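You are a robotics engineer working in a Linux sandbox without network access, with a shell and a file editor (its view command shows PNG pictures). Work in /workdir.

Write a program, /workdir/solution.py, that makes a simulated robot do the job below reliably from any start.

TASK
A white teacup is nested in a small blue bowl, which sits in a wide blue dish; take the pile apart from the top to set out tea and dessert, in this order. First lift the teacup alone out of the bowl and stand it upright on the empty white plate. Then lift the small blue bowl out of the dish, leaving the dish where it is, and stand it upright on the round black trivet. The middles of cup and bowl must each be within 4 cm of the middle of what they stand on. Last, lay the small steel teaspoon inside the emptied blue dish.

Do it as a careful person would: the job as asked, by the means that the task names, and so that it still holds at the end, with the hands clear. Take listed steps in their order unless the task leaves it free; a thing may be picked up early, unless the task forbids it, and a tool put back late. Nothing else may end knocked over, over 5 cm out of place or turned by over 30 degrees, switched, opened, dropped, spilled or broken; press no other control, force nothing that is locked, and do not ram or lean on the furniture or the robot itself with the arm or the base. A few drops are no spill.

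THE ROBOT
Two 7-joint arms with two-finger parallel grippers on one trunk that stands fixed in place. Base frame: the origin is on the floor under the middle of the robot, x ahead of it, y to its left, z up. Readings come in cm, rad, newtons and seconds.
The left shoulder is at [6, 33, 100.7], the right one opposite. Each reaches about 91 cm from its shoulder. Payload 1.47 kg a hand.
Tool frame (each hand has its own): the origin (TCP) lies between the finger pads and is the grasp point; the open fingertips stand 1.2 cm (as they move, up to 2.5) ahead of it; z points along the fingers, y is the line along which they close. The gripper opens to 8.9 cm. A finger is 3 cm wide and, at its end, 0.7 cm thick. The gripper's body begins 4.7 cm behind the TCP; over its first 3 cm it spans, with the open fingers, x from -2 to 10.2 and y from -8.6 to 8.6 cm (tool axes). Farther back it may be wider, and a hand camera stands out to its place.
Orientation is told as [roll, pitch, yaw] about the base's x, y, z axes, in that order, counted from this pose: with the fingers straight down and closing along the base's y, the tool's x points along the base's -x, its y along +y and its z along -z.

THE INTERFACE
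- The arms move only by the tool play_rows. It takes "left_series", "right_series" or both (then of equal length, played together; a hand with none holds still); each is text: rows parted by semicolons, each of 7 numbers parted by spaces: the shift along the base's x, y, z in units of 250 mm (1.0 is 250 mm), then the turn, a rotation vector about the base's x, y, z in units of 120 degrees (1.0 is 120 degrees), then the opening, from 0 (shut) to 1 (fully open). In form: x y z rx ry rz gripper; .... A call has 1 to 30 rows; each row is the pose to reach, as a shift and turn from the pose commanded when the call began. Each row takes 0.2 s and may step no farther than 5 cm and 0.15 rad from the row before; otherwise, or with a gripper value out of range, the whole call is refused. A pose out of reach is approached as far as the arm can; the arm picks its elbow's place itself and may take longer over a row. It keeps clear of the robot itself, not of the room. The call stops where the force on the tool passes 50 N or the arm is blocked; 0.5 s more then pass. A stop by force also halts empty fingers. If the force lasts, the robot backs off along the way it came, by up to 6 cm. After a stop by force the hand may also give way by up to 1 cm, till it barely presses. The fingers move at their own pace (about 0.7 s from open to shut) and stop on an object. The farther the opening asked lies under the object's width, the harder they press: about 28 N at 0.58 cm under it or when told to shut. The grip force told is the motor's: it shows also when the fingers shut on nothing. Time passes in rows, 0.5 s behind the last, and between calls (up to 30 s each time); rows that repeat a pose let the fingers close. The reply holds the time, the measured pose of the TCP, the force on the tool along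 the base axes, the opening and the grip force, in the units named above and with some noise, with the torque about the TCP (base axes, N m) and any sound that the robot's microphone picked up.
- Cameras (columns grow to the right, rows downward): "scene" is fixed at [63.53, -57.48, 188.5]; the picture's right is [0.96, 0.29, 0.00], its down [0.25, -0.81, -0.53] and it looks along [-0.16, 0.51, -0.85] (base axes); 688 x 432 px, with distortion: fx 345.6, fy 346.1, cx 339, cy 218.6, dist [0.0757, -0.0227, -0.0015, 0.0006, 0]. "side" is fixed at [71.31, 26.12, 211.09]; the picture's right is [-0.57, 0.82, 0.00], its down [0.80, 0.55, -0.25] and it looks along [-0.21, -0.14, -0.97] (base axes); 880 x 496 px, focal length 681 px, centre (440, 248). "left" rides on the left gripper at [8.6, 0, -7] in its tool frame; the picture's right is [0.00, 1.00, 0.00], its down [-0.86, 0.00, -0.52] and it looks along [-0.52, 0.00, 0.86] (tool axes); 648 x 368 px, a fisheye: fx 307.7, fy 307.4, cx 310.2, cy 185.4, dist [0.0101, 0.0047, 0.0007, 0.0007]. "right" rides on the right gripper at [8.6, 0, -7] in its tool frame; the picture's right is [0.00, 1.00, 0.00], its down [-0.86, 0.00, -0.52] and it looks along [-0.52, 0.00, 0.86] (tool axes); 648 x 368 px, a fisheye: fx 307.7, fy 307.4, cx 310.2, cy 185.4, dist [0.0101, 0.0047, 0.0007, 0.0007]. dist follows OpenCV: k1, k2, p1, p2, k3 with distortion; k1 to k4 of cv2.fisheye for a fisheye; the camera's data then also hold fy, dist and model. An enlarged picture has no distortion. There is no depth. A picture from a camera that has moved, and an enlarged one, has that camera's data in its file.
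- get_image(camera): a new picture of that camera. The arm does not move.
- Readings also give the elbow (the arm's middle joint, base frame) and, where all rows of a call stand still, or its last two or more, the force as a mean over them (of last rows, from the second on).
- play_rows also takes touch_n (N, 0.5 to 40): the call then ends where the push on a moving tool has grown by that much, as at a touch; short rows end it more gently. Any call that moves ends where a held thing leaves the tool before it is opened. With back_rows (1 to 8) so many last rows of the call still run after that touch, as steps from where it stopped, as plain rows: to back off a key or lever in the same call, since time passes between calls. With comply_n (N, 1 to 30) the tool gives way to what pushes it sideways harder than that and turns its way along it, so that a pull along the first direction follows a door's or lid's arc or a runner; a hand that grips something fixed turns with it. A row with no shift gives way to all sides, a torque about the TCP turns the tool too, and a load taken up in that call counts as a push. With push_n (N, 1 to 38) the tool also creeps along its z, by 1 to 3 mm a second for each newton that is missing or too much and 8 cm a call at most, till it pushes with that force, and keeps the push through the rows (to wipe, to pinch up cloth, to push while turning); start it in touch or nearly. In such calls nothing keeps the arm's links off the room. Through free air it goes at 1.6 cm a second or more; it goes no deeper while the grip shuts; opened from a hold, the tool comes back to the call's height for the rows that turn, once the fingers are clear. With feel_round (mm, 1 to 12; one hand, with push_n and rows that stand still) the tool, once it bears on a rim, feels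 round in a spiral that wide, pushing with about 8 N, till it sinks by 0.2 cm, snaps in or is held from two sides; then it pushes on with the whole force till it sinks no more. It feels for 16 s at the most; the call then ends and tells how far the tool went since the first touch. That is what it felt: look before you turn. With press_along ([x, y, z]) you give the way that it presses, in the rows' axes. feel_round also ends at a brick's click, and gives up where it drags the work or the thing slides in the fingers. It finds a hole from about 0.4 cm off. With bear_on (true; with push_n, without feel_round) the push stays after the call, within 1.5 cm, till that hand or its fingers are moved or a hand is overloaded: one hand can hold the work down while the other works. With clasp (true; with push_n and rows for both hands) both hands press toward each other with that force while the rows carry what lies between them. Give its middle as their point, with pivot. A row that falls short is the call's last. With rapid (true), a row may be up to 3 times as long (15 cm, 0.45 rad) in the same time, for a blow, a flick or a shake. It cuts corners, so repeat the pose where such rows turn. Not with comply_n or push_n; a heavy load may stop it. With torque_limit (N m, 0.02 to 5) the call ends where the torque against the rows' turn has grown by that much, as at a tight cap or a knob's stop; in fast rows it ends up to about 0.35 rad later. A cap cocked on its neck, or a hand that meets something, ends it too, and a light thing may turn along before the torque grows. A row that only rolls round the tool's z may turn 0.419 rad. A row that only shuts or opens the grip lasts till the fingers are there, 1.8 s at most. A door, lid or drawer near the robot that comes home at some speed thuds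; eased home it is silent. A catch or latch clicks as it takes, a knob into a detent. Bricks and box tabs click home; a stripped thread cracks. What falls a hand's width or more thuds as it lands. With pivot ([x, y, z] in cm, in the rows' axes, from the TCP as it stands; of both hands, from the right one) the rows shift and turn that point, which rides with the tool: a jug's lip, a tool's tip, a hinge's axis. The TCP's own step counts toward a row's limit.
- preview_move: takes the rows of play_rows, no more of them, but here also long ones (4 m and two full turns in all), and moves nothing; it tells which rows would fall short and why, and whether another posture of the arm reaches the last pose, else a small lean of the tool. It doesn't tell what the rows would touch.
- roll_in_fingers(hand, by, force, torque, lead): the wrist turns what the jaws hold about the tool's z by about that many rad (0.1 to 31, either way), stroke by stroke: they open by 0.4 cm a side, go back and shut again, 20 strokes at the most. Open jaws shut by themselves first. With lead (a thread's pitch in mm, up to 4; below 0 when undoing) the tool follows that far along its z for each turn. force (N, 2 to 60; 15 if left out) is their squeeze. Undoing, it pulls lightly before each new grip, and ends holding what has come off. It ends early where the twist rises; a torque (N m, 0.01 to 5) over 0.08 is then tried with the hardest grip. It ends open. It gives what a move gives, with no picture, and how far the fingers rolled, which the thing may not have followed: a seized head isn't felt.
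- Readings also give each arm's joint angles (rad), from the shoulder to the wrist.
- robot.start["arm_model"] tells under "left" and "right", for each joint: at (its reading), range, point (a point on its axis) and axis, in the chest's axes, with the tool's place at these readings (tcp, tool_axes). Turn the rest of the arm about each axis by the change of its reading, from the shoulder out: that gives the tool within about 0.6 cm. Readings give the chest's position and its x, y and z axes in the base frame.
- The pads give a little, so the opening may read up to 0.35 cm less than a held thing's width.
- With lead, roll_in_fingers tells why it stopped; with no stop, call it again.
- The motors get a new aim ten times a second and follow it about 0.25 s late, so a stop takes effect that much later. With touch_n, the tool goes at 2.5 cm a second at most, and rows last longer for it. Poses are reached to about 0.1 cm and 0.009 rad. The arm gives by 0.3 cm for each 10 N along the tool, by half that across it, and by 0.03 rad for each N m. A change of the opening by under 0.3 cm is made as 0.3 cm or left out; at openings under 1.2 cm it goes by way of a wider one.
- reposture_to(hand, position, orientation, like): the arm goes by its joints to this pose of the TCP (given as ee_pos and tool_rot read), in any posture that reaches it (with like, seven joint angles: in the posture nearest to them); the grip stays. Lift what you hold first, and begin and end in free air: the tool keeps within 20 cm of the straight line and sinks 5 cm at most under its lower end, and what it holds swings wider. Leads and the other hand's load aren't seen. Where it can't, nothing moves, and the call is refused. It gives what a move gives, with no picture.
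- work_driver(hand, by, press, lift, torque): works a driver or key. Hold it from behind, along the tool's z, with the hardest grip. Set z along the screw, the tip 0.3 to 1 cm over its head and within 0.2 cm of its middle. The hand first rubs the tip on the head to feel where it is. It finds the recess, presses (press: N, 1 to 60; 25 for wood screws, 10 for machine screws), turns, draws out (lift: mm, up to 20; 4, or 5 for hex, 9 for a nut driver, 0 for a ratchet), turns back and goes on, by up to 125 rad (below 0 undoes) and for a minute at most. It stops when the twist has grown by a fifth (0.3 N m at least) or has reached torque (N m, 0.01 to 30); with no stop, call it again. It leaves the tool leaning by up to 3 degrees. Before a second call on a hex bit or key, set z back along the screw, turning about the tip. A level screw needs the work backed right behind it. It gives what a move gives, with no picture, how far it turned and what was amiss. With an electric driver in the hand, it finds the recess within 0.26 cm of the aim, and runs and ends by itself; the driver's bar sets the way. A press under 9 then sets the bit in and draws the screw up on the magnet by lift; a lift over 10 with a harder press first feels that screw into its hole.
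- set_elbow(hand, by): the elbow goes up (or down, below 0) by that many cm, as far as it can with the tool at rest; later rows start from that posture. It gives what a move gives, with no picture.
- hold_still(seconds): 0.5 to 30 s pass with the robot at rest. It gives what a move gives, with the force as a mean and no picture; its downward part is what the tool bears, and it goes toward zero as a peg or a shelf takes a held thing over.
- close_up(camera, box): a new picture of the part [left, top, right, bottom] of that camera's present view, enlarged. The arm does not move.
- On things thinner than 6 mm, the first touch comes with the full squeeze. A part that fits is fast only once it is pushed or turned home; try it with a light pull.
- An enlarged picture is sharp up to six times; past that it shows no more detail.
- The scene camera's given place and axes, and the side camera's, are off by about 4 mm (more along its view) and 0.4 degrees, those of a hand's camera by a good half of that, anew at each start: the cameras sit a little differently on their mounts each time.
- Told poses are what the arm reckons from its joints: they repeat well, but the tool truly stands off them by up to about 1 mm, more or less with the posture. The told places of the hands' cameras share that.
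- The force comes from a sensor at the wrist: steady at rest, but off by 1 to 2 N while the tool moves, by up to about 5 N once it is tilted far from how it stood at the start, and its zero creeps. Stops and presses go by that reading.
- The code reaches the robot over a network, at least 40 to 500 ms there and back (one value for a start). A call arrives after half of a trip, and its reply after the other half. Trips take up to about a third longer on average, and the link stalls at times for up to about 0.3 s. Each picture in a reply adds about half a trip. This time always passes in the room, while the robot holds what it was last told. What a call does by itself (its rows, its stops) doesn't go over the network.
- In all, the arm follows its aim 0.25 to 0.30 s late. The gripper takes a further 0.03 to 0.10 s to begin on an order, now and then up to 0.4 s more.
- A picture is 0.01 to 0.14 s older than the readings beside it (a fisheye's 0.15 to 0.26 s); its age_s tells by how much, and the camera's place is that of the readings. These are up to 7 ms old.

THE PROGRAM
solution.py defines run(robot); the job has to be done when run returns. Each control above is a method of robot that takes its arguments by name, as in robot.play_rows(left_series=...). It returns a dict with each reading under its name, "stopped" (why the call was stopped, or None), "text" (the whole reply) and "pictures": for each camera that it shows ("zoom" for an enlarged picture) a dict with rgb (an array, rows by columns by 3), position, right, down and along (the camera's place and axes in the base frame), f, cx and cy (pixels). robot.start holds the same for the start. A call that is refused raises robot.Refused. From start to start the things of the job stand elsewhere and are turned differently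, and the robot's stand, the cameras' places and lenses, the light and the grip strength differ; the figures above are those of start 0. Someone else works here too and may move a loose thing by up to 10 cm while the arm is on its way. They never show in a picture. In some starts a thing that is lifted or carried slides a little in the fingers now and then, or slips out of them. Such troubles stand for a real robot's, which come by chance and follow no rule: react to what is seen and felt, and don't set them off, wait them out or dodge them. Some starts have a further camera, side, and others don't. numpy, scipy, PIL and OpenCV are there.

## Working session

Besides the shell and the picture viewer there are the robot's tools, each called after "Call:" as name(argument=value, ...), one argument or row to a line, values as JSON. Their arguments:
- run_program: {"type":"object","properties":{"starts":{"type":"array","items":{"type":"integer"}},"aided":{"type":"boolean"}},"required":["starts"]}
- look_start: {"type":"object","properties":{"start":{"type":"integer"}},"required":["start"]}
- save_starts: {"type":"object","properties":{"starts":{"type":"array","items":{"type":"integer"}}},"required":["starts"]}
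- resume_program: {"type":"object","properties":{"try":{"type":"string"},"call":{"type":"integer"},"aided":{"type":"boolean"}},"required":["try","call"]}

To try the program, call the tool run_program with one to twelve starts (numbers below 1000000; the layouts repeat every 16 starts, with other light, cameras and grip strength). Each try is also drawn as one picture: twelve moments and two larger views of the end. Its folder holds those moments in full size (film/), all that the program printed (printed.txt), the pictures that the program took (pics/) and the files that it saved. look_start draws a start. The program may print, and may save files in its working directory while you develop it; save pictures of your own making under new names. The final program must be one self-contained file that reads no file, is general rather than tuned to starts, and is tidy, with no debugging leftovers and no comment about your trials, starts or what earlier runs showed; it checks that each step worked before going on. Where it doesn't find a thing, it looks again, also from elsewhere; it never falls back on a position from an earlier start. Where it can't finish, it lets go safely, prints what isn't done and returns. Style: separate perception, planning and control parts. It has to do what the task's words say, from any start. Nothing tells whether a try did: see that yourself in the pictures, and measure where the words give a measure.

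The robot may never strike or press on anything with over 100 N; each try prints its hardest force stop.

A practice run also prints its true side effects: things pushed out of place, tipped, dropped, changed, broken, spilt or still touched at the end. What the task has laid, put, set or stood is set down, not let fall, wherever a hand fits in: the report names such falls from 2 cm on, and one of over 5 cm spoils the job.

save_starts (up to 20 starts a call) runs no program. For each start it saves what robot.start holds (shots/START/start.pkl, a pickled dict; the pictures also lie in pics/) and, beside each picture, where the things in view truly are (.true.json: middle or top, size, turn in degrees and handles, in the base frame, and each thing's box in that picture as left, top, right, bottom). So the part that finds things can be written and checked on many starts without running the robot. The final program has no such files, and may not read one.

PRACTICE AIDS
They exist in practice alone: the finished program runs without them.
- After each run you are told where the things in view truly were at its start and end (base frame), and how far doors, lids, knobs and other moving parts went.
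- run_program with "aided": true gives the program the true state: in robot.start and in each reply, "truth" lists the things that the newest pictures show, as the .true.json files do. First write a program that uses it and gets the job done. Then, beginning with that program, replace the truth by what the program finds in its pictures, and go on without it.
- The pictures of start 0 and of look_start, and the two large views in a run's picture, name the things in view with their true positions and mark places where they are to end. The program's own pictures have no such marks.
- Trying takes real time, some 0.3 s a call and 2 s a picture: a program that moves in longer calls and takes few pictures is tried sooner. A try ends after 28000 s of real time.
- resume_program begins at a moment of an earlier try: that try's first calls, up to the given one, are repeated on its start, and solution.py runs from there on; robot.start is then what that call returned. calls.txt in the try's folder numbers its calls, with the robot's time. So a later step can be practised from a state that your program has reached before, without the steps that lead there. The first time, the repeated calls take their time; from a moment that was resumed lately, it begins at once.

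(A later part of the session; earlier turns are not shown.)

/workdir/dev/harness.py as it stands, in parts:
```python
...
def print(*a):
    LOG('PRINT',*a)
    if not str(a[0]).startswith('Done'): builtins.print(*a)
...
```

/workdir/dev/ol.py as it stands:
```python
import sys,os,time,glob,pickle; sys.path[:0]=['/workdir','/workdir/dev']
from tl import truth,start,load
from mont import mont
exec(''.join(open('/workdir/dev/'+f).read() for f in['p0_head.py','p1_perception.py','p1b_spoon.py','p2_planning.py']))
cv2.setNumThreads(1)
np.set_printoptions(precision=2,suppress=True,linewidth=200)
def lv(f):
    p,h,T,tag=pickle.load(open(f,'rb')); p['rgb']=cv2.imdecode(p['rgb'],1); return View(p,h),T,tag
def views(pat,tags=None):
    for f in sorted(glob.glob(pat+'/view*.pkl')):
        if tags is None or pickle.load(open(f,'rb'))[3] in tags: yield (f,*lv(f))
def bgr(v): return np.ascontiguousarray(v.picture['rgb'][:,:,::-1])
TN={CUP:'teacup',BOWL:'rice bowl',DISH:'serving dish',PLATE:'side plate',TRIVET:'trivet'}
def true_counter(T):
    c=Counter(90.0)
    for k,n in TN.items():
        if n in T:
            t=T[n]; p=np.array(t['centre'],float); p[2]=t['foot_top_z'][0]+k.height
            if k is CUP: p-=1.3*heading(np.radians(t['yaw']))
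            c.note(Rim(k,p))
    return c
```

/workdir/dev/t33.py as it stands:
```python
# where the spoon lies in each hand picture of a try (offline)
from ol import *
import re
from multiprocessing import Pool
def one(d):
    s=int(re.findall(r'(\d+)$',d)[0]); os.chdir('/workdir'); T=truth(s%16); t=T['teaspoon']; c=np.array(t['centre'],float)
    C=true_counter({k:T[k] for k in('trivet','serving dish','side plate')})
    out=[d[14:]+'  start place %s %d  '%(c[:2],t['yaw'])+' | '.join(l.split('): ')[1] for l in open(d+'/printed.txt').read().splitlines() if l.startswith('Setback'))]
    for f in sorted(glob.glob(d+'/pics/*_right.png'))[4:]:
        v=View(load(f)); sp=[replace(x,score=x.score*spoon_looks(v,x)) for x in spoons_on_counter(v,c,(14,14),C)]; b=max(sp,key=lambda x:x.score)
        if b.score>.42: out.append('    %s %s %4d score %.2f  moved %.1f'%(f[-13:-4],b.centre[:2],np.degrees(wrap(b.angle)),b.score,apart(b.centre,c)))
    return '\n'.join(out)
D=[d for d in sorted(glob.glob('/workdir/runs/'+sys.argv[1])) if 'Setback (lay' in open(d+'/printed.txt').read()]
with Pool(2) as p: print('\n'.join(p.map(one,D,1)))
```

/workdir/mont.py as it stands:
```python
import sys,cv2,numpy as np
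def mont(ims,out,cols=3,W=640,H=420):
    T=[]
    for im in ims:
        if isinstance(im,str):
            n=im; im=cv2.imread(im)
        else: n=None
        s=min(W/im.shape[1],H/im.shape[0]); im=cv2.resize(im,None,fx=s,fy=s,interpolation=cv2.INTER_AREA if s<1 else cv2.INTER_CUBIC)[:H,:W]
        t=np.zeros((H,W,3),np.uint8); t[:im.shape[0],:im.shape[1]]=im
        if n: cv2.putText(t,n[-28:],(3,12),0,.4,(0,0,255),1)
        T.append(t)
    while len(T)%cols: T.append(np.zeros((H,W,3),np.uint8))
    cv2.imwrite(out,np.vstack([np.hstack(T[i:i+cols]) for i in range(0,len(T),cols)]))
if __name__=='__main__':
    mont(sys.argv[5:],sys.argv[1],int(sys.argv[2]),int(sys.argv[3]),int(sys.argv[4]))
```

Call:
run_program(
  starts=[900004,900021,900038,900055,900072,900089,900106,900123,900140,900157,900174,900191],
)

```text
start 900004: the program ran to its end; ended at 126 s after 77 calls; force stops 0; side effects: none; picture: runs/026_start900004/film.png
truly, at the start (base frame, cm): teacup middle [54.0, 9.9, 95.1], turned -90.0 degrees; side plate middle [54.8, 53.2, 91.0], turned -164.0 degrees; rice bowl middle [54.0, 9.9, 93.3], turned -90.0 degrees; trivet middle [49.8, -25.5, 90.9], turned 1.0 degrees; teaspoon middle [59.9, -42.7, 90.7], turned -42.0 degrees; serving dish middle [54.0, 10.0, 92.2], turned -90.0 degrees
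truly, at the end (base frame, cm): teacup middle [53.9, 52.0, 93.7], turned -92.0 degrees; side plate middle [54.8, 53.2, 91.0], turned -164.0 degrees; rice bowl middle [49.6, -25.4, 94.5], turned -92.0 degrees; trivet middle [49.8, -25.5, 90.9], turned 1.0 degrees; teaspoon middle [53.8, 9.4, 93.1], turned -26.0 degrees; serving dish middle [54.0, 10.0, 92.2], turned -90.0 degrees
truly, parts that move: left burner knob turns from 0 (shut) to 170 (open) degrees: 0 at the start, 0 to 0 on the way, 0 at the end; middle burner knob turns from 0 (shut) to 170 (open) degrees: 0 at the start, 0 to 0 on the way, 0 at the end; kitchen scale tare button slides from 0 (shut) to 2 (open) mm: -0 at the start, -0 to -0 on the way, -0 at the end; right burner knob turns from 0 (shut) to 170 (open) degrees: 0 at the start, 0 to 0 on the way, 0 at the end
Done: find the crockery
Done: stand the teacup on the plate
Done: stand the small bowl on the trivet
Done: lay the teaspoon in the dish

start 900021: the program ran to its end; ended at 131 s after 92 calls; force stops 0; side effects: none; picture: runs/026_start900021/film.png
truly, at the start (base frame, cm): teacup middle [59.0, 9.9, 95.1], turned -90.0 degrees; side plate middle [55.1, 50.6, 91.0], turned -14.0 degrees; rice bowl middle [59.0, 9.9, 93.3], turned -90.0 degrees; trivet middle [52.9, -16.5, 90.9], turned -9.0 degrees; teaspoon middle [50.4, -42.3, 90.7], turned 159.0 degrees; serving dish middle [59.0, 10.0, 92.2], turned -90.0 degrees
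truly, at the end (base frame, cm): teacup middle [55.3, 49.8, 93.7], turned -85.0 degrees; side plate middle [55.1, 50.6, 91.0], turned -14.0 degrees; rice bowl middle [53.0, -16.4, 94.5], turned -92.0 degrees; trivet middle [52.9, -16.5, 90.9], turned -9.0 degrees; teaspoon middle [59.0, 9.8, 93.1], turned 178.0 degrees; serving dish middle [59.0, 10.0, 92.2], turned -90.0 degrees
truly, parts that move: left burner knob turns from 0 (shut) to 170 (open) degrees: 0 at the start, 0 to 0 on the way, 0 at the end; middle burner knob turns from 0 (shut) to 170 (open) degrees: 0 at the start, 0 to 0 on the way, 0 at the end; kitchen scale tare button slides from 0 (shut) to 2 (open) mm: -0 at the start, -0 to -0 on the way, -0 at the end; right burner knob turns from 0 (shut) to 170 (open) degrees: 0 at the start, 0 to 0 on the way, 0 at the end; left pan cupboard door turns from 0 (shut) to 108 (open) degrees: 0 at the start, 0 to 0 on the way, 0 at the end
Done: find the crockery
Done: stand the teacup on the plate
Done: stand the small bowl on the trivet
Setback (lay the teaspoon in the dish): it slipped out of the fingers
Done: lay the teaspoon in the dish

start 900038: the program ran to its end; ended at 133 s after 79 calls; force stops 0; side effects: none; picture: runs/026_start900038/film.png
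truly, at the start (base frame, cm): teacup middle [54.0, 4.9, 95.1], turned -90.0 degrees; side plate middle [51.7, 33.8, 91.0], turned -108.0 degrees; rice bowl middle [54.0, 4.9, 93.3], turned -90.0 degrees; trivet middle [49.3, -20.6, 90.9], turned -178.0 degrees; teaspoon middle [52.1, -39.3, 90.7], turned 128.0 degrees; serving dish middle [54.0, 5.0, 92.2], turned -90.0 degrees
truly, at the end (base frame, cm): teacup middle [52.3, 32.8, 93.7], turned -91.0 degrees; side plate middle [51.7, 33.8, 91.0], turned -108.0 degrees; rice bowl middle [49.5, -21.2, 94.5], turned -92.0 degrees; trivet middle [49.3, -20.6, 90.9], turned -178.0 degrees; teaspoon middle [54.0, 4.6, 93.0], turned 129.0 degrees; serving dish middle [54.0, 5.0, 92.2], turned -90.0 degrees
truly, parts that move: left burner knob turns from 0 (shut) to 170 (open) degrees: 0 at the start, 0 to 0 on the way, 0 at the end; middle burner knob turns from 0 (shut) to 170 (open) degrees: 0 at the start, 0 to 0 on the way, 0 at the end; kitchen scale tare button slides from 0 (shut) to 2 (open) mm: -0 at the start, -0 to -0 on the way, -0 at the end; right burner knob turns from 0 (shut) to 170 (open) degrees: 0 at the start, 0 to 0 on the way, 0 at the end; left pan cupboard door turns from 0 (shut) to 108 (open) degrees: 0 at the start, 0 to 0 on the way, 0 at the end
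Done: find the crockery
Done: stand the teacup on the plate
Done: stand the small bowl on the trivet
Done: lay the teaspoon in the dish

start 900055: the program ran to its end; ended at 133 s after 90 calls; force stops 0; side effects: none; picture: runs/026_start900055/film.png
truly, at the start (base frame, cm): teacup middle [54.0, 9.9, 95.1], turned -90.0 degrees; side plate middle [54.0, 56.3, 91.0], turned -90.0 degrees; rice bowl middle [54.0, 9.9, 93.3], turned -90.0 degrees; trivet middle [50.1, -22.4, 90.9], turned -68.0 degrees; teaspoon middle [56.8, -46.8, 90.7], turned 94.0 degrees; serving dish middle [54.0, 10.0, 92.2], turned -90.0 degrees
truly, at the end (base frame, cm): teacup middle [53.9, 55.2, 93.7], turned -91.0 degrees; side plate middle [54.0, 56.3, 91.0], turned -90.0 degrees; rice bowl middle [50.5, -22.0, 94.5], turned -90.0 degrees; trivet middle [50.1, -22.4, 90.9], turned -68.0 degrees; teaspoon middle [54.0, 10.2, 93.1], turned 81.0 degrees; serving dish middle [54.0, 10.0, 92.2], turned -90.0 degrees
truly, parts that move: left burner knob turns from 0 (shut) to 170 (open) degrees: 0 at the start, 0 to 0 on the way, 0 at the end; middle burner knob turns from 0 (shut) to 170 (open) degrees: 0 at the start, 0 to 0 on the way, 0 at the end; kitchen scale tare button slides from 0 (shut) to 2 (open) mm: -0 at the start, -0 to -0 on the way, -0 at the end; right burner knob turns from 0 (shut) to 170 (open) degrees: 0 at the start, 0 to 0 on the way, 0 at the end
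Done: find the crockery
Done: stand the teacup on the plate
Done: stand the small bowl on the trivet
Setback (lay the teaspoon in the dish): it is no longer under the hand
Done: lay the teaspoon in the dish

start 900072: the program ran to its end; ended at 134 s after 80 calls; force stops 0; side effects: none; picture: runs/026_start900072/film.png
truly, at the start (base frame, cm): teacup middle [64.0, 4.9, 95.1], turned -90.0 degrees; side plate middle [66.2, 33.8, 91.0], turned 3.0 degrees; rice bowl middle [64.0, 4.9, 93.3], turned -90.0 degrees; trivet middle [67.8, -27.7, 90.9], turned 21.0 degrees; teaspoon middle [65.6, -49.7, 90.7], turned 73.0 degrees; serving dish middle [64.0, 5.0, 92.2], turned -90.0 degrees
truly, at the end (base frame, cm): teacup middle [66.6, 32.7, 93.7], turned -88.0 degrees; side plate middle [66.2, 33.8, 91.0], turned 3.0 degrees; rice bowl middle [68.1, -27.7, 94.5], turned -90.0 degrees; trivet middle [67.8, -27.7, 90.9], turned 21.0 degrees; teaspoon middle [64.1, 5.0, 93.1], turned 73.0 degrees; serving dish middle [64.0, 5.0, 92.2], turned -90.0 degrees
truly, parts that move: left burner knob turns from 0 (shut) to 170 (open) degrees: 0 at the start, 0 to 0 on the way, 0 at the end; middle burner knob turns from 0 (shut) to 170 (open) degrees: 0 at the start, 0 to 0 on the way, 0 at the end; kitchen scale tare button slides from 0 (shut) to 2 (open) mm: -0 at the start, -0 to -0 on the way, -0 at the end; right burner knob turns from 0 (shut) to 170 (open) degrees: 0 at the start, 0 to 0 on the way, 0 at the end
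Done: find the crockery
Done: stand the teacup on the plate
Done: stand the small bowl on the trivet
Done: lay the teaspoon in the dish

start 900089: the program ran to its end; ended at 114 s after 83 calls; force stops 0; side effects: none; picture: runs/026_start900089/film.png
truly, at the start (base frame, cm): teacup middle [64.0, 4.9, 95.1], turned -90.0 degrees; side plate middle [61.1, 34.9, 91.0], turned 168.0 degrees; rice bowl middle [64.0, 4.9, 93.3], turned -90.0 degrees; trivet middle [60.6, -20.0, 90.9], turned 174.0 degrees; teaspoon middle [70.1, -37.1, 90.7], turned -160.0 degrees; serving dish middle [64.0, 5.0, 92.2], turned -90.0 degrees
truly, at the end (base frame, cm): teacup middle [61.6, 34.5, 93.7], turned -99.0 degrees; side plate middle [61.1, 34.9, 91.0], turned 168.0 degrees; rice bowl middle [61.4, -20.1, 94.5], turned -91.0 degrees; trivet middle [60.6, -20.0, 90.9], turned 175.0 degrees; teaspoon middle [64.9, 5.1, 93.0], turned -159.0 degrees; serving dish middle [64.0, 5.0, 92.2], turned -90.0 degrees
truly, parts that move: left burner knob turns from 0 (shut) to 170 (open) degrees: 0 at the start, 0 to 0 on the way, 0 at the end; middle burner knob turns from 0 (shut) to 170 (open) degrees: 0 at the start, 0 to 0 on the way, 0 at the end; kitchen scale tare button slides from 0 (shut) to 2 (open) mm: -0 at the start, -0 to -0 on the way, -0 at the end; right burner knob turns from 0 (shut) to 170 (open) degrees: 0 at the start, 0 to 0 on the way, 0 at the end
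Done: find the crockery
Done: stand the teacup on the plate
Done: stand the small bowl on the trivet
Done: lay the teaspoon in the dish

start 900106: the program ran to its end; ended at 110 s after 84 calls; force stops 0; side effects: none; picture: runs/026_start900106/film.png
truly, at the start (base frame, cm): teacup middle [59.0, 9.9, 95.1], turned -90.0 degrees; side plate middle [54.8, 55.6, 91.0], turned -88.0 degrees; rice bowl middle [59.0, 9.9, 93.3], turned -90.0 degrees; trivet middle [61.1, -15.7, 90.9], turned -14.0 degrees; teaspoon middle [58.6, -48.9, 90.7], turned -139.0 degrees; serving dish middle [59.0, 10.0, 92.2], turned -90.0 degrees
truly, at the end (base frame, cm): teacup middle [54.2, 54.5, 93.7], turned -87.0 degrees; side plate middle [54.8, 55.6, 91.0], turned -88.0 degrees; rice bowl middle [60.4, -15.4, 94.5], turned -92.0 degrees; trivet middle [61.1, -15.7, 90.9], turned -14.0 degrees; teaspoon middle [59.9, 10.7, 93.0], turned -139.0 degrees; serving dish middle [59.0, 10.0, 92.2], turned -90.0 degrees
truly, parts that move: left burner knob turns from 0 (shut) to 170 (open) degrees: 0 at the start, 0 to 0 on the way, 0 at the end; middle burner knob turns from 0 (shut) to 170 (open) degrees: 0 at the start, 0 to 0 on the way, 0 at the end; kitchen scale tare button slides from 0 (shut) to 2 (open) mm: -0 at the start, -0 to -0 on the way, -0 at the end; right burner knob turns from 0 (shut) to 170 (open) degrees: 0 at the start, 0 to 0 on the way, 0 at the end
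Done: find the crockery
Done: stand the teacup on the plate
Done: stand the small bowl on the trivet
Done: lay the teaspoon in the dish

start 900123: the program ran to its end; ended at 141 s after 83 calls; force stops 0; side effects: none; picture: runs/026_start900123/film.png
truly, at the start (base frame, cm): teacup middle [64.0, 9.9, 95.1], turned -90.0 degrees; side plate middle [63.5, 45.7, 91.0], turned 153.0 degrees; rice bowl middle [64.0, 9.9, 93.3], turned -90.0 degrees; trivet middle [62.4, -17.3, 90.9], turned -93.0 degrees; teaspoon middle [56.7, -49.0, 90.7], turned 28.0 degrees; serving dish middle [64.0, 10.0, 92.2], turned -90.0 degrees
truly, at the end (base frame, cm): teacup middle [63.6, 44.5, 93.7], turned -91.0 degrees; side plate middle [63.5, 45.7, 91.0], turned 153.0 degrees; rice bowl middle [63.2, -18.1, 94.5], turned -90.0 degrees; trivet middle [62.4, -17.3, 90.9], turned -93.0 degrees; teaspoon middle [63.6, 10.1, 93.1], turned 28.0 degrees; serving dish middle [64.0, 10.0, 92.2], turned -90.0 degrees
truly, parts that move: left burner knob turns from 0 (shut) to 170 (open) degrees: 0 at the start, 0 to 0 on the way, 0 at the end; middle burner knob turns from 0 (shut) to 170 (open) degrees: 0 at the start, 0 to 0 on the way, 0 at the end; kitchen scale tare button slides from 0 (shut) to 2 (open) mm: -0 at the start, -0 to -0 on the way, -0 at the end; right burner knob turns from 0 (shut) to 170 (open) degrees: 0 at the start, 0 to 0 on the way, 0 at the end; left pan cupboard door turns from 0 (shut) to 108 (open) degrees: 0 at the start, 0 to 0 on the way, 0 at the end
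Done: find the crockery
Done: stand the teacup on the plate
Done: stand the small bowl on the trivet
Done: lay the teaspoon in the dish

start 900140: the program ran to its end; ended at 120 s after 88 calls; force stops 0; side effects: none; picture: runs/026_start900140/film.png
truly, at the start (base frame, cm): teacup middle [59.0, 4.9, 95.1], turned -90.0 degrees; side plate middle [57.2, 36.0, 91.0], turned -62.0 degrees; rice bowl middle [59.0, 4.9, 93.3], turned -90.0 degrees; trivet middle [56.5, -19.5, 90.9], turned -75.0 degrees; teaspoon middle [53.8, -50.1, 90.7], turned 60.0 degrees; serving dish middle [59.0, 5.0, 92.2], turned -90.0 degrees
truly, at the end (base frame, cm): teacup middle [57.7, 34.2, 93.7], turned -95.0 degrees; side plate middle [57.2, 36.0, 91.0], turned -62.0 degrees; rice bowl middle [56.6, -19.1, 94.5], turned -95.0 degrees; trivet middle [56.5, -19.5, 90.9], turned -75.0 degrees; teaspoon middle [58.7, 4.2, 93.0], turned 58.0 degrees; serving dish middle [59.0, 5.0, 92.2], turned -90.0 degrees
truly, parts that move: left burner knob turns from 0 (shut) to 170 (open) degrees: 0 at the start, 0 to 0 on the way, 0 at the end; middle burner knob turns from 0 (shut) to 170 (open) degrees: 0 at the start, 0 to 0 on the way, 0 at the end; kitchen scale tare button slides from 0 (shut) to 2 (open) mm: -0 at the start, -0 to -0 on the way, -0 at the end; right burner knob turns from 0 (shut) to 170 (open) degrees: 0 at the start, 0 to 0 on the way, 0 at the end; left pan cupboard door turns from 0 (shut) to 108 (open) degrees: 0 at the start, 0 to 0 on the way, 0 at the end
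Done: find the crockery
Done: stand the teacup on the plate
Done: stand the small bowl on the trivet
Setback (lay the teaspoon in the dish): it slipped out of the fingers
Done: lay the teaspoon in the dish

start 900157: the program ran to its end; ended at 213 s after 120 calls; force stops 0; side effects: none; picture: runs/026_start900157/film.png
truly, at the start (base frame, cm): teacup middle [64.0, 9.9, 95.1], turned -90.0 degrees; side plate middle [64.8, 49.8, 91.0], turned -124.0 degrees; rice bowl middle [64.0, 9.9, 93.3], turned -90.0 degrees; trivet middle [59.2, -15.1, 90.9], turned 163.0 degrees; teaspoon middle [58.6, -44.2, 90.7], turned -102.0 degrees; serving dish middle [64.0, 10.0, 92.2], turned -90.0 degrees
truly, at the end (base frame, cm): teacup middle [65.6, 48.7, 93.7], turned -91.0 degrees; side plate middle [64.8, 49.8, 91.0], turned -124.0 degrees; rice bowl middle [59.5, -15.0, 94.5], turned -88.0 degrees; trivet middle [59.2, -15.1, 90.9], turned 163.0 degrees; teaspoon middle [63.0, 9.6, 92.7], turned 31.0 degrees; serving dish middle [64.0, 10.0, 92.2], turned -90.0 degrees
truly, parts that move: left burner knob turns from 0 (shut) to 170 (open) degrees: 0 at the start, 0 to 0 on the way, 0 at the end; middle burner knob turns from 0 (shut) to 170 (open) degrees: 0 at the start, 0 to 0 on the way, 0 at the end; kitchen scale tare button slides from 0 (shut) to 2 (open) mm: -0 at the start, -0 to -0 on the way, -0 at the end; right burner knob turns from 0 (shut) to 170 (open) degrees: 0 at the start, 0 to 0 on the way, 0 at the end; left pan cupboard door turns from 0 (shut) to 108 (open) degrees: 0 at the start, 0 to 0 on the way, 0 at the end
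Done: find the crockery
Done: stand the teacup on the plate
Done: stand the small bowl on the trivet
Setback (lay the teaspoon in the dish): it slipped out of the fingers
Setback (lay the teaspoon in the dish): it slipped out of the fingers
Setback (lay the teaspoon in the dish): it slipped out of the fingers
Done: lay the teaspoon in the dish

start 900174: the program ran to its end; ended at 134 s after 82 calls; force stops 0; side effects: none; picture: runs/026_start900174/film.png
truly, at the start (base frame, cm): teacup middle [59.0, 14.9, 95.1], turned -90.0 degrees; side plate middle [54.4, 62.5, 91.0], turned 8.0 degrees; rice bowl middle [59.0, 14.9, 93.3], turned -90.0 degrees; trivet middle [59.2, -8.4, 90.9], turned -91.0 degrees; teaspoon middle [57.8, -30.8, 90.7], turned -74.0 degrees; serving dish middle [59.0, 15.0, 92.2], turned -90.0 degrees
truly, at the end (base frame, cm): teacup middle [54.8, 61.1, 93.7], turned -86.0 degrees; side plate middle [54.4, 62.5, 91.0], turned 8.0 degrees; rice bowl middle [59.2, -8.7, 94.5], turned -87.0 degrees; trivet middle [59.2, -8.4, 90.9], turned -91.0 degrees; teaspoon middle [58.9, 15.3, 93.1], turned -133.0 degrees; serving dish middle [59.0, 15.0, 92.2], turned -90.0 degrees
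truly, parts that move: left burner knob turns from 0 (shut) to 170 (open) degrees: 0 at the start, 0 to 0 on the way, 0 at the end; middle burner knob turns from 0 (shut) to 170 (open) degrees: 0 at the start, 0 to 0 on the way, 0 at the end; kitchen scale tare button slides from 0 (shut) to 2 (open) mm: -0 at the start, -0 to -0 on the way, -0 at the end; right burner knob turns from 0 (shut) to 170 (open) degrees: 0 at the start, 0 to 0 on the way, 0 at the end; left pan cupboard door turns from 0 (shut) to 108 (open) degrees: 0 at the start, 0 to 0 on the way, 0 at the end
Done: find the crockery
Done: stand the teacup on the plate
Done: stand the small bowl on the trivet
Done: lay the teaspoon in the dish

start 900191: the program ran to its end; ended at 108 s after 78 calls; force stops 0; side effects: none; picture: runs/026_start900191/film.png
truly, at the start (base frame, cm): teacup middle [64.0, 9.9, 95.1], turned -90.0 degrees; side plate middle [62.3, 45.9, 91.0], turned -150.0 degrees; rice bowl middle [64.0, 9.9, 93.3], turned -90.0 degrees; trivet middle [61.6, -20.8, 90.9], turned -14.0 degrees; teaspoon middle [69.0, -42.7, 90.7], turned 176.0 degrees; serving dish middle [64.0, 10.0, 92.2], turned -90.0 degrees
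truly, at the end (base frame, cm): teacup middle [61.6, 44.4, 93.7], turned -89.0 degrees; side plate middle [62.3, 45.9, 91.0], turned -150.0 degrees; rice bowl middle [62.0, -20.5, 94.5], turned -91.0 degrees; trivet middle [61.6, -20.8, 90.9], turned -14.0 degrees; teaspoon middle [65.2, 10.4, 92.9], turned -148.0 degrees; serving dish middle [64.0, 10.0, 92.2], turned -90.0 degrees
truly, parts that move: left burner knob turns from 0 (shut) to 170 (open) degrees: 0 at the start, 0 to 0 on the way, 0 at the end; middle burner knob turns from 0 (shut) to 170 (open) degrees: 0 at the start, 0 to 0 on the way, 0 at the end; kitchen scale tare button slides from 0 (shut) to 2 (open) mm: -0 at the start, -0 to -0 on the way, -0 at the end; right burner knob turns from 0 (shut) to 170 (open) degrees: 0 at the start, 0 to 0 on the way, 0 at the end; left pan cupboard door turns from 0 (shut) to 108 (open) degrees: 0 at the start, 0 to 0 on the way, 0 at the end
Done: find the crockery
Done: stand the teacup on the plate
Done: stand the small bowl on the trivet
Done: lay the teaspoon in the dish
```

```bash
cd /workdir; python3 mont.py pics/m6.png 4 324 184 $(ls runs/026_start900157/pics/*_right.png | tail -n 12); cd dev; OMP_NUM_THREADS=1 python3 t33.py '026*'
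```

```text
026_start900021  start place [ 50.4 -42.3] 160  it slipped out of the fingers
    065_right [ 50.57 -42.24]  161 score 0.53  moved 0.2
    068_right [ 50.46 -42.27]  160 score 0.75  moved 0.1
    072_right [ 50.28 -42.33]  160 score 0.58  moved 0.1
    086_right [ 53.19 -38.77]  156 score 0.76  moved 4.5
    090_right [ 53.21 -38.94]  157 score 0.75  moved 4.4
026_start900055  start place [ 56.8 -46.8] 94  it is no longer under the hand
    080_right [ 51.21 -54.46]   79 score 0.81  moved 9.5
    084_right [ 51.07 -54.64]   80 score 0.71  moved 9.7
026_start900140  start place [ 53.8 -50.1] 60  it slipped out of the fingers
    063_right [ 53.99 -49.86]   60 score 0.74  moved 0.3
    067_right [ 53.74 -50.36]   58 score 0.82  moved 0.3
    080_right [ 53.08 -44.12]   60 score 0.61  moved 6.0
    084_right [ 53.04 -44.17]   61 score 0.80  moved 6.0
026_start900157  start place [ 58.6 -44.2] -102  it slipped out of the fingers | it slipped out of the fingers | it slipped out of the fingers
    065_right [ 58.84 -43.94] -103 score 0.72  moved 0.3
    069_right [ 58.83 -44.01] -102 score 0.80  moved 0.3
    074_right [ 58.44 -44.22] -102 score 0.79  moved 0.2
    088_right [ 60.99 -29.93] -116 score 0.64  moved 14.5
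    091_right [ 61.2 -29.9] -118 score 0.64  moved 14.5
    105_right [ 61.73 -27.74] -117 score 0.59  moved 16.8
    108_right [ 61.69 -27.91] -117 score 0.67  moved 16.6
    121_right [ 68.23 -24.36]  -64 score 0.56  moved 22.1
    125_right [ 68.66 -24.92]  -63 score 0.67  moved 21.7
```

View /workdir/pics/m6.png

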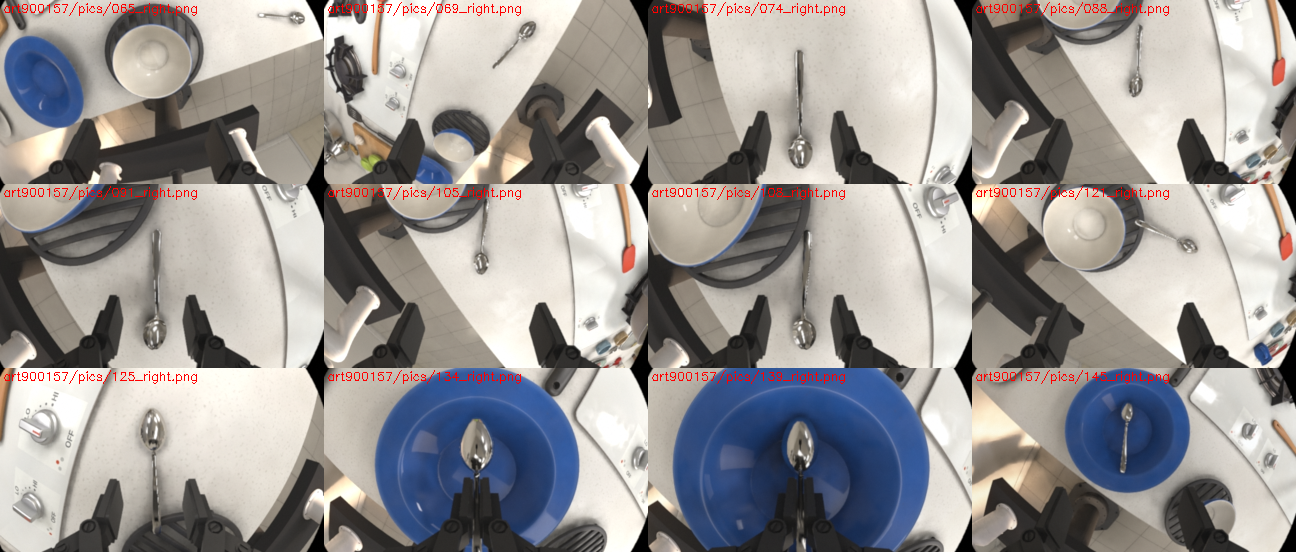

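```bash
cd /workdir && cmp solution.py dev/good_v4.py && cmp solution.py runs/026_start900004/solution.py && echo same; grep -n -i -E "truth|open\(|pickle|imwrite|debug|earlier|start [0-9]" solution.py; grep -n "^import\|^from\|print(" solution.py; python3 -c "print([s%16 for s in (330000,330017,330034,330051,440000,440017,440034,440051,550008,550026,550045,550062)])"
```

```text
same
8:from dataclasses import dataclass, field, replace
9:from itertools import chain, product
11:import cv2
12:import numpy as np
13:from scipy.optimize import least_squares, minimize
14:from scipy.spatial.transform import Rotation
1270:                    print(f"Done: {name}")
1273:                print(f"Setback ({name}): {setback}")
1284:            print(f"Not done: {name}")
1289:                print(f"Not done: withdraw the {hand} hand ({setback})")
[0, 1, 2, 3, 0, 1, 2, 3, 8, 10, 13, 14]
```

Call:
run_program(
  starts=[330000,330017,330034,330051,440000,440017,440034,440051,550008,550026,550045,550062],
)

```text
start 330000: the program ran to its end; ended at 133 s after 75 calls; force stops 0; side effects: none; picture: runs/027_start330000/film.png
truly, at the start (base frame, cm): teacup middle [54.0, 9.9, 95.1], turned -90.0 degrees; side plate middle [53.8, 51.0, 91.0], turned -48.0 degrees; rice bowl middle [54.0, 9.9, 93.3], turned -90.0 degrees; trivet middle [55.0, -18.9, 90.9], turned -27.0 degrees; teaspoon middle [61.7, -38.1, 90.7], turned -44.0 degrees; serving dish middle [54.0, 10.0, 92.2], turned -90.0 degrees; left burner knob middle [72.7, -13.0, 91.7], turned to 0.0 degrees (shut 0.0, open 170.0)
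truly, at the end (base frame, cm): teacup middle [53.7, 50.0, 93.7], turned -92.0 degrees; side plate middle [53.8, 51.0, 91.0], turned -48.0 degrees; rice bowl middle [55.7, -18.7, 94.5], turned -92.0 degrees; trivet middle [55.0, -18.9, 90.9], turned -27.0 degrees; teaspoon middle [54.1, 9.6, 93.1], turned -23.0 degrees; serving dish middle [54.0, 10.0, 92.2], turned -90.0 degrees
truly, parts that move: left burner knob turns from 0 (shut) to 170 (open) degrees: 0 at the start, 0 to 0 on the way, 0 at the end; middle burner knob turns from 0 (shut) to 170 (open) degrees: 0 at the start, 0 to 0 on the way, 0 at the end; kitchen scale tare button slides from 0 (shut) to 2 (open) mm: -0 at the start, -0 to -0 on the way, -0 at the end; right burner knob turns from 0 (shut) to 170 (open) degrees: 0 at the start, 0 to 0 on the way, 0 at the end
Done: find the crockery
Done: stand the teacup on the plate
Done: stand the small bowl on the trivet
Done: lay the teaspoon in the dish

start 330017: the program ran to its end; ended at 147 s after 84 calls; force stops 0; side effects: none; picture: runs/027_start330017/film.png
truly, at the start (base frame, cm): teacup middle [64.0, 14.9, 95.1], turned -90.0 degrees; side plate middle [64.2, 59.6, 91.0], turned -30.0 degrees; rice bowl middle [64.0, 14.9, 93.3], turned -90.0 degrees; trivet middle [60.7, -9.3, 90.9], turned -81.0 degrees; teaspoon middle [68.1, -43.7, 90.7], turned -121.0 degrees; serving dish middle [64.0, 15.0, 92.2], turned -90.0 degrees
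truly, at the end (base frame, cm): teacup middle [64.7, 58.8, 93.7], turned -93.0 degrees; side plate middle [64.2, 59.6, 91.0], turned -30.0 degrees; rice bowl middle [61.2, -8.8, 94.5], turned -91.0 degrees; trivet middle [60.7, -9.3, 90.9], turned -81.0 degrees; teaspoon middle [63.9, 13.8, 93.0], turned -119.0 degrees; serving dish middle [64.0, 15.0, 92.2], turned -90.0 degrees
truly, parts that move: left burner knob turns from 0 (shut) to 170 (open) degrees: 0 at the start, 0 to 0 on the way, 0 at the end; middle burner knob turns from 0 (shut) to 170 (open) degrees: 0 at the start, 0 to 0 on the way, 0 at the end; kitchen scale tare button slides from 0 (shut) to 2 (open) mm: -0 at the start, -0 to -0 on the way, -0 at the end; right burner knob turns from 0 (shut) to 170 (open) degrees: 0 at the start, 0 to 0 on the way, 0 at the end
Done: find the crockery
Done: stand the teacup on the plate
Done: stand the small bowl on the trivet
Setback (lay the teaspoon in the dish): it is no longer under the hand
Done: lay the teaspoon in the dish

start 330034: the program ran to its end; ended at 108 s after 76 calls; force stops 0; side effects: none; picture: runs/027_start330034/film.png
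truly, at the start (base frame, cm): teacup middle [59.0, 4.9, 95.1], turned -90.0 degrees; side plate middle [56.8, 53.9, 91.0], turned 53.0 degrees; rice bowl middle [59.0, 4.9, 93.3], turned -90.0 degrees; trivet middle [60.6, -21.6, 90.9], turned -177.0 degrees; teaspoon middle [56.7, -38.6, 90.7], turned -33.0 degrees; serving dish middle [59.0, 5.0, 92.2], turned -90.0 degrees
truly, at the end (base frame, cm): teacup middle [56.9, 52.9, 93.7], turned -88.0 degrees; side plate middle [56.8, 53.9, 91.0], turned 53.0 degrees; rice bowl middle [60.3, -21.7, 94.5], turned -89.0 degrees; trivet middle [60.6, -21.6, 90.9], turned -177.0 degrees; teaspoon middle [59.7, 5.0, 93.1], turned -15.0 degrees; serving dish middle [59.0, 5.0, 92.2], turned -90.0 degrees
truly, parts that move: left burner knob turns from 0 (shut) to 170 (open) degrees: 0 at the start, 0 to 0 on the way, 0 at the end; middle burner knob turns from 0 (shut) to 170 (open) degrees: 0 at the start, 0 to 0 on the way, 0 at the end; kitchen scale tare button slides from 0 (shut) to 2 (open) mm: -0 at the start, -0 to -0 on the way, -0 at the end; right burner knob turns from 0 (shut) to 170 (open) degrees: 0 at the start, 0 to 0 on the way, 0 at the end; left pan cupboard door turns from 0 (shut) to 108 (open) degrees: 0 at the start, 0 to 0 on the way, 0 at the end
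Done: find the crockery
Done: stand the teacup on the plate
Done: stand the small bowl on the trivet
Done: lay the teaspoon in the dish

start 330051: the program ran to its end; ended at 112 s after 79 calls; force stops 0; side effects: none; picture: runs/027_start330051/film.png
truly, at the start (base frame, cm): teacup middle [59.0, 14.9, 95.1], turned -90.0 degrees; side plate middle [52.7, 44.7, 91.0], turned -178.0 degrees; rice bowl middle [59.0, 14.9, 93.3], turned -90.0 degrees; trivet middle [61.1, -10.5, 90.9], turned -97.0 degrees; teaspoon middle [60.6, -30.2, 90.7], turned 15.0 degrees; serving dish middle [59.0, 15.0, 92.2], turned -90.0 degrees
truly, at the end (base frame, cm): teacup middle [53.3, 44.4, 93.7], turned -85.0 degrees; side plate middle [52.7, 44.7, 91.0], turned -178.0 degrees; rice bowl middle [60.4, -10.2, 94.5], turned -93.0 degrees; trivet middle [61.1, -10.5, 90.9], turned -97.0 degrees; teaspoon middle [59.0, 15.1, 93.0], turned 31.0 degrees; serving dish middle [59.1, 15.0, 92.2], turned -90.0 degrees
truly, parts that move: left burner knob turns from 0 (shut) to 170 (open) degrees: 0 at the start, 0 to 0 on the way, 0 at the end; middle burner knob turns from 0 (shut) to 170 (open) degrees: 0 at the start, 0 to 0 on the way, 0 at the end; kitchen scale tare button slides from 0 (shut) to 2 (open) mm: -0 at the start, -0 to -0 on the way, -0 at the end; right burner knob turns from 0 (shut) to 170 (open) degrees: 0 at the start, 0 to 0 on the way, 0 at the end; left pan cupboard door turns from 0 (shut) to 108 (open) degrees: 0 at the start, 0 to 0 on the way, 0 at the end
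Done: find the crockery
Done: stand the teacup on the plate
Done: stand the small bowl on the trivet
Done: lay the teaspoon in the dish

start 440000: the program ran to its end; ended at 140 s after 85 calls; force stops 0; side effects: none; picture: runs/027_start440000/film.png
truly, at the start (base frame, cm): teacup middle [54.0, 9.9, 95.1], turned -90.0 degrees; side plate middle [53.8, 51.0, 91.0], turned -48.0 degrees; rice bowl middle [54.0, 9.9, 93.3], turned -90.0 degrees; trivet middle [55.0, -18.9, 90.9], turned -27.0 degrees; teaspoon middle [61.7, -38.1, 90.7], turned -44.0 degrees; serving dish middle [54.0, 10.0, 92.2], turned -90.0 degrees; left burner knob middle [72.7, -13.0, 91.7], turned to 0.0 degrees (shut 0.0, open 170.0)
truly, at the end (base frame, cm): teacup middle [53.8, 49.3, 93.7], turned -85.0 degrees; side plate middle [53.8, 51.0, 91.0], turned -48.0 degrees; rice bowl middle [55.1, -18.1, 94.5], turned -88.0 degrees; trivet middle [55.0, -18.9, 90.9], turned -27.0 degrees; teaspoon middle [53.7, 9.9, 93.1], turned -18.0 degrees; serving dish middle [54.0, 10.0, 92.2], turned -90.0 degrees
truly, parts that move: left burner knob turns from 0 (shut) to 170 (open) degrees: 0 at the start, 0 to 0 on the way, 0 at the end; middle burner knob turns from 0 (shut) to 170 (open) degrees: 0 at the start, 0 to 0 on the way, 0 at the end; kitchen scale tare button slides from 0 (shut) to 2 (open) mm: -0 at the start, -0 to -0 on the way, -0 at the end; right burner knob turns from 0 (shut) to 170 (open) degrees: 0 at the start, 0 to 0 on the way, 0 at the end
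Done: find the crockery
Done: stand the teacup on the plate
Done: stand the small bowl on the trivet
Setback (lay the teaspoon in the dish): it is no longer under the hand
Done: lay the teaspoon in the dish

start 440017: the program ran to its end; ended at 150 s after 98 calls; force stops 0; side effects: none; picture: runs/027_start440017/film.png
truly, at the start (base frame, cm): teacup middle [64.0, 14.9, 95.1], turned -90.0 degrees; side plate middle [64.2, 59.6, 91.0], turned -30.0 degrees; rice bowl middle [64.0, 14.9, 93.3], turned -90.0 degrees; trivet middle [60.7, -9.3, 90.9], turned -81.0 degrees; teaspoon middle [68.1, -43.7, 90.7], turned -121.0 degrees; serving dish middle [64.0, 15.0, 92.2], turned -90.0 degrees
truly, at the end (base frame, cm): teacup middle [64.5, 59.3, 93.7], turned -91.0 degrees; side plate middle [64.2, 59.6, 91.0], turned -30.0 degrees; rice bowl middle [60.9, -8.8, 94.5], turned -91.0 degrees; trivet middle [60.7, -9.3, 90.9], turned -81.0 degrees; teaspoon middle [64.1, 14.7, 93.1], turned -130.0 degrees; serving dish middle [64.0, 15.0, 92.2], turned -90.0 degrees
truly, parts that move: left burner knob turns from 0 (shut) to 170 (open) degrees: 0 at the start, 0 to 0 on the way, 0 at the end; middle burner knob turns from 0 (shut) to 170 (open) degrees: 0 at the start, 0 to 0 on the way, 0 at the end; kitchen scale tare button slides from 0 (shut) to 2 (open) mm: -0 at the start, -0 to -0 on the way, -0 at the end; right burner knob turns from 0 (shut) to 170 (open) degrees: 0 at the start, 0 to 0 on the way, 0 at the end
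Done: find the crockery
Done: stand the teacup on the plate
Done: stand the small bowl on the trivet
Setback (lay the teaspoon in the dish): it is no longer under the hand
Setback (lay the teaspoon in the dish): it slipped out of the fingers
Done: lay the teaspoon in the dish

start 440034: the program ran to its end; ended at 138 s after 92 calls; force stops 0; side effects: none; picture: runs/027_start440034/film.png
truly, at the start (base frame, cm): teacup middle [59.0, 4.9, 95.1], turned -90.0 degrees; side plate middle [56.8, 53.9, 91.0], turned 53.0 degrees; rice bowl middle [59.0, 4.9, 93.3], turned -90.0 degrees; trivet middle [60.6, -21.6, 90.9], turned -177.0 degrees; teaspoon middle [56.7, -38.6, 90.7], turned -33.0 degrees; serving dish middle [59.0, 5.0, 92.2], turned -90.0 degrees
truly, at the end (base frame, cm): teacup middle [56.6, 53.6, 93.7], turned -94.0 degrees; side plate middle [56.8, 53.9, 91.0], turned 53.0 degrees; rice bowl middle [60.3, -21.5, 94.5], turned -92.0 degrees; trivet middle [60.6, -21.6, 90.9], turned -177.0 degrees; teaspoon middle [59.4, 4.8, 93.1], turned -7.0 degrees; serving dish middle [59.0, 5.0, 92.2], turned -90.0 degrees
truly, parts that move: left burner knob turns from 0 (shut) to 170 (open) degrees: 0 at the start, 0 to 0 on the way, 0 at the end; middle burner knob turns from 0 (shut) to 170 (open) degrees: 0 at the start, 0 to 0 on the way, 0 at the end; kitchen scale tare button slides from 0 (shut) to 2 (open) mm: -0 at the start, -0 to -0 on the way, -0 at the end; right burner knob turns from 0 (shut) to 170 (open) degrees: 0 at the start, 0 to 0 on the way, 0 at the end; left pan cupboard door turns from 0 (shut) to 108 (open) degrees: 0 at the start, 0 to 0 on the way, 0 at the end
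Done: find the crockery
Done: stand the teacup on the plate
Done: stand the small bowl on the trivet
Setback (lay the teaspoon in the dish): it slipped out of the fingers
Done: lay the teaspoon in the dish

start 440051: the program ran to its end; ended at 134 s after 89 calls; force stops 0; side effects: none; picture: runs/027_start440051/film.png
truly, at the start (base frame, cm): teacup middle [59.0, 14.9, 95.1], turned -90.0 degrees; side plate middle [52.7, 44.7, 91.0], turned -178.0 degrees; rice bowl middle [59.0, 14.9, 93.3], turned -90.0 degrees; trivet middle [61.1, -10.5, 90.9], turned -97.0 degrees; teaspoon middle [60.6, -30.2, 90.7], turned 15.0 degrees; serving dish middle [59.0, 15.0, 92.2], turned -90.0 degrees
truly, at the end (base frame, cm): teacup middle [52.5, 43.2, 93.7], turned -86.0 degrees; side plate middle [52.7, 44.7, 91.0], turned -178.0 degrees; rice bowl middle [61.9, -11.0, 94.5], turned -81.0 degrees; trivet middle [61.1, -10.5, 90.9], turned -97.0 degrees; teaspoon middle [58.7, 14.9, 93.0], turned 31.0 degrees; serving dish middle [59.0, 15.0, 92.2], turned -90.0 degrees
truly, parts that move: left burner knob turns from 0 (shut) to 170 (open) degrees: 0 at the start, 0 to 0 on the way, 0 at the end; middle burner knob turns from 0 (shut) to 170 (open) degrees: 0 at the start, 0 to 0 on the way, 0 at the end; kitchen scale tare button slides from 0 (shut) to 2 (open) mm: -0 at the start, -0 to -0 on the way, -0 at the end; right burner knob turns from 0 (shut) to 170 (open) degrees: 0 at the start, 0 to 0 on the way, 0 at the end; left pan cupboard door turns from 0 (shut) to 108 (open) degrees: 0 at the start, 0 to 0 on the way, 0 at the end
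Done: find the crockery
Done: stand the teacup on the plate
Done: stand the small bowl on the trivet
Done: lay the teaspoon in the dish

start 550008: the program ran to its end; ended at 124 s after 76 calls; force stops 0; side effects: none; picture: runs/027_start550008/film.png
truly, at the start (base frame, cm): teacup middle [64.0, 4.9, 95.1], turned -90.0 degrees; side plate middle [66.2, 33.8, 91.0], turned 3.0 degrees; rice bowl middle [64.0, 4.9, 93.3], turned -90.0 degrees; trivet middle [67.8, -27.7, 90.9], turned 21.0 degrees; teaspoon middle [65.6, -49.7, 90.7], turned 72.0 degrees; serving dish middle [64.0, 5.0, 92.2], turned -90.0 degrees
truly, at the end (base frame, cm): teacup middle [67.2, 32.9, 93.7], turned -93.0 degrees; side plate middle [66.2, 33.8, 91.0], turned 3.0 degrees; rice bowl middle [68.4, -27.5, 94.5], turned -94.0 degrees; trivet middle [67.8, -27.7, 90.9], turned 21.0 degrees; teaspoon middle [63.5, 4.4, 92.9], turned 50.0 degrees; serving dish middle [64.0, 5.0, 92.2], turned -90.0 degrees
truly, parts that move: left burner knob turns from 0 (shut) to 170 (open) degrees: 0 at the start, 0 to 0 on the way, 0 at the end; middle burner knob turns from 0 (shut) to 170 (open) degrees: 0 at the start, 0 to 0 on the way, 0 at the end; kitchen scale tare button slides from 0 (shut) to 2 (open) mm: -0 at the start, -0 to -0 on the way, -0 at the end; right burner knob turns from 0 (shut) to 170 (open) degrees: 0 at the start, 0 to 0 on the way, 0 at the end; left pan cupboard door turns from 0 (shut) to 108 (open) degrees: 0 at the start, 0 to 0 on the way, 0 at the end
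Done: find the crockery
Done: stand the teacup on the plate
Done: stand the small bowl on the trivet
Done: lay the teaspoon in the dish

start 550026: the program ran to its end; ended at 113 s after 75 calls; force stops 0; side effects: none; picture: runs/027_start550026/film.png
truly, at the start (base frame, cm): teacup middle [59.0, 9.9, 95.1], turned -90.0 degrees; side plate middle [54.8, 55.6, 91.0], turned -88.0 degrees; rice bowl middle [59.0, 9.9, 93.3], turned -90.0 degrees; trivet middle [61.1, -15.7, 90.9], turned -14.0 degrees; teaspoon middle [58.6, -48.9, 90.7], turned -139.0 degrees; serving dish middle [59.0, 10.0, 92.2], turned -90.0 degrees
truly, at the end (base frame, cm): teacup middle [54.6, 53.9, 93.7], turned -91.0 degrees; side plate middle [54.8, 55.6, 91.0], turned -88.0 degrees; rice bowl middle [61.1, -15.5, 94.5], turned -92.0 degrees; trivet middle [61.1, -15.7, 90.9], turned -14.0 degrees; teaspoon middle [60.3, 10.7, 92.9], turned -141.0 degrees; serving dish middle [59.0, 10.0, 92.2], turned -90.0 degrees
truly, parts that move: left burner knob turns from 0 (shut) to 170 (open) degrees: 0 at the start, 0 to 0 on the way, 0 at the end; middle burner knob turns from 0 (shut) to 170 (open) degrees: 0 at the start, 0 to 0 on the way, 0 at the end; kitchen scale tare button slides from 0 (shut) to 2 (open) mm: -0 at the start, -0 to -0 on the way, -0 at the end; right burner knob turns from 0 (shut) to 170 (open) degrees: 0 at the start, 0 to 0 on the way, 0 at the end
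Done: find the crockery
Done: stand the teacup on the plate
Done: stand the small bowl on the trivet
Done: lay the teaspoon in the dish

start 550045: the program ran to its end; ended at 120 s after 78 calls; force stops 0; side effects: none; picture: runs/027_start550045/film.png
truly, at the start (base frame, cm): teacup middle [64.0, 9.9, 95.1], turned -90.0 degrees; side plate middle [64.8, 49.8, 91.0], turned -125.0 degrees; rice bowl middle [64.0, 9.9, 93.3], turned -90.0 degrees; trivet middle [59.2, -15.1, 90.9], turned 163.0 degrees; teaspoon middle [58.6, -44.2, 90.7], turned -102.0 degrees; serving dish middle [64.0, 10.0, 92.2], turned -90.0 degrees
truly, at the end (base frame, cm): teacup middle [65.3, 48.6, 93.7], turned -93.0 degrees; side plate middle [64.8, 49.8, 91.0], turned -125.0 degrees; rice bowl middle [59.4, -14.8, 94.5], turned -98.0 degrees; trivet middle [59.2, -15.1, 90.9], turned 163.0 degrees; teaspoon middle [64.9, 10.2, 93.0], turned -147.0 degrees; serving dish middle [64.0, 10.0, 92.2], turned -90.0 degrees
truly, parts that move: left burner knob turns from 0 (shut) to 170 (open) degrees: 0 at the start, 0 to 0 on the way, 0 at the end; middle burner knob turns from 0 (shut) to 170 (open) degrees: 0 at the start, 0 to 0 on the way, 0 at the end; kitchen scale tare button slides from 0 (shut) to 2 (open) mm: -0 at the start, -0 to -0 on the way, -0 at the end; right burner knob turns from 0 (shut) to 170 (open) degrees: 0 at the start, 0 to 0 on the way, 0 at the end; left pan cupboard door turns from 0 (shut) to 108 (open) degrees: 0 at the start, 0 to 0 on the way, 0 at the end
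Done: find the crockery
Done: stand the teacup on the plate
Done: stand the small bowl on the trivet
Done: lay the teaspoon in the dish

start 550062: the program ran to its end; ended at 144 s after 91 calls; force stops 0; side effects: none; picture: runs/027_start550062/film.png
truly, at the start (base frame, cm): teacup middle [59.0, 14.9, 95.1], turned -90.0 degrees; side plate middle [54.4, 62.5, 91.0], turned 8.0 degrees; rice bowl middle [59.0, 14.9, 93.3], turned -90.0 degrees; trivet middle [59.2, -8.4, 90.9], turned -91.0 degrees; teaspoon middle [57.8, -30.8, 90.7], turned -74.0 degrees; serving dish middle [59.0, 15.0, 92.2], turned -90.0 degrees
truly, at the end (base frame, cm): teacup middle [54.7, 60.9, 93.7], turned -93.0 degrees; side plate middle [54.4, 62.5, 91.0], turned 8.0 degrees; rice bowl middle [59.7, -8.9, 94.5], turned -89.0 degrees; trivet middle [59.2, -8.4, 90.9], turned -91.0 degrees; teaspoon middle [58.7, 15.2, 93.1], turned -134.0 degrees; serving dish middle [59.0, 15.0, 92.2], turned -90.0 degrees
truly, parts that move: left burner knob turns from 0 (shut) to 170 (open) degrees: 0 at the start, 0 to 0 on the way, 0 at the end; middle burner knob turns from 0 (shut) to 170 (open) degrees: 0 at the start, 0 to 0 on the way, 0 at the end; kitchen scale tare button slides from 0 (shut) to 2 (open) mm: -0 at the start, -0 to -0 on the way, -0 at the end; right burner knob turns from 0 (shut) to 170 (open) degrees: 0 at the start, 0 to 0 on the way, 0 at the end; left pan cupboard door turns from 0 (shut) to 108 (open) degrees: 0 at the start, 0 to 0 on the way, 0 at the end
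Done: find the crockery
Done: stand the teacup on the plate
Done: stand the small bowl on the trivet
Setback (lay the teaspoon in the dish): it slipped out of the fingers
Done: lay the teaspoon in the dish
```

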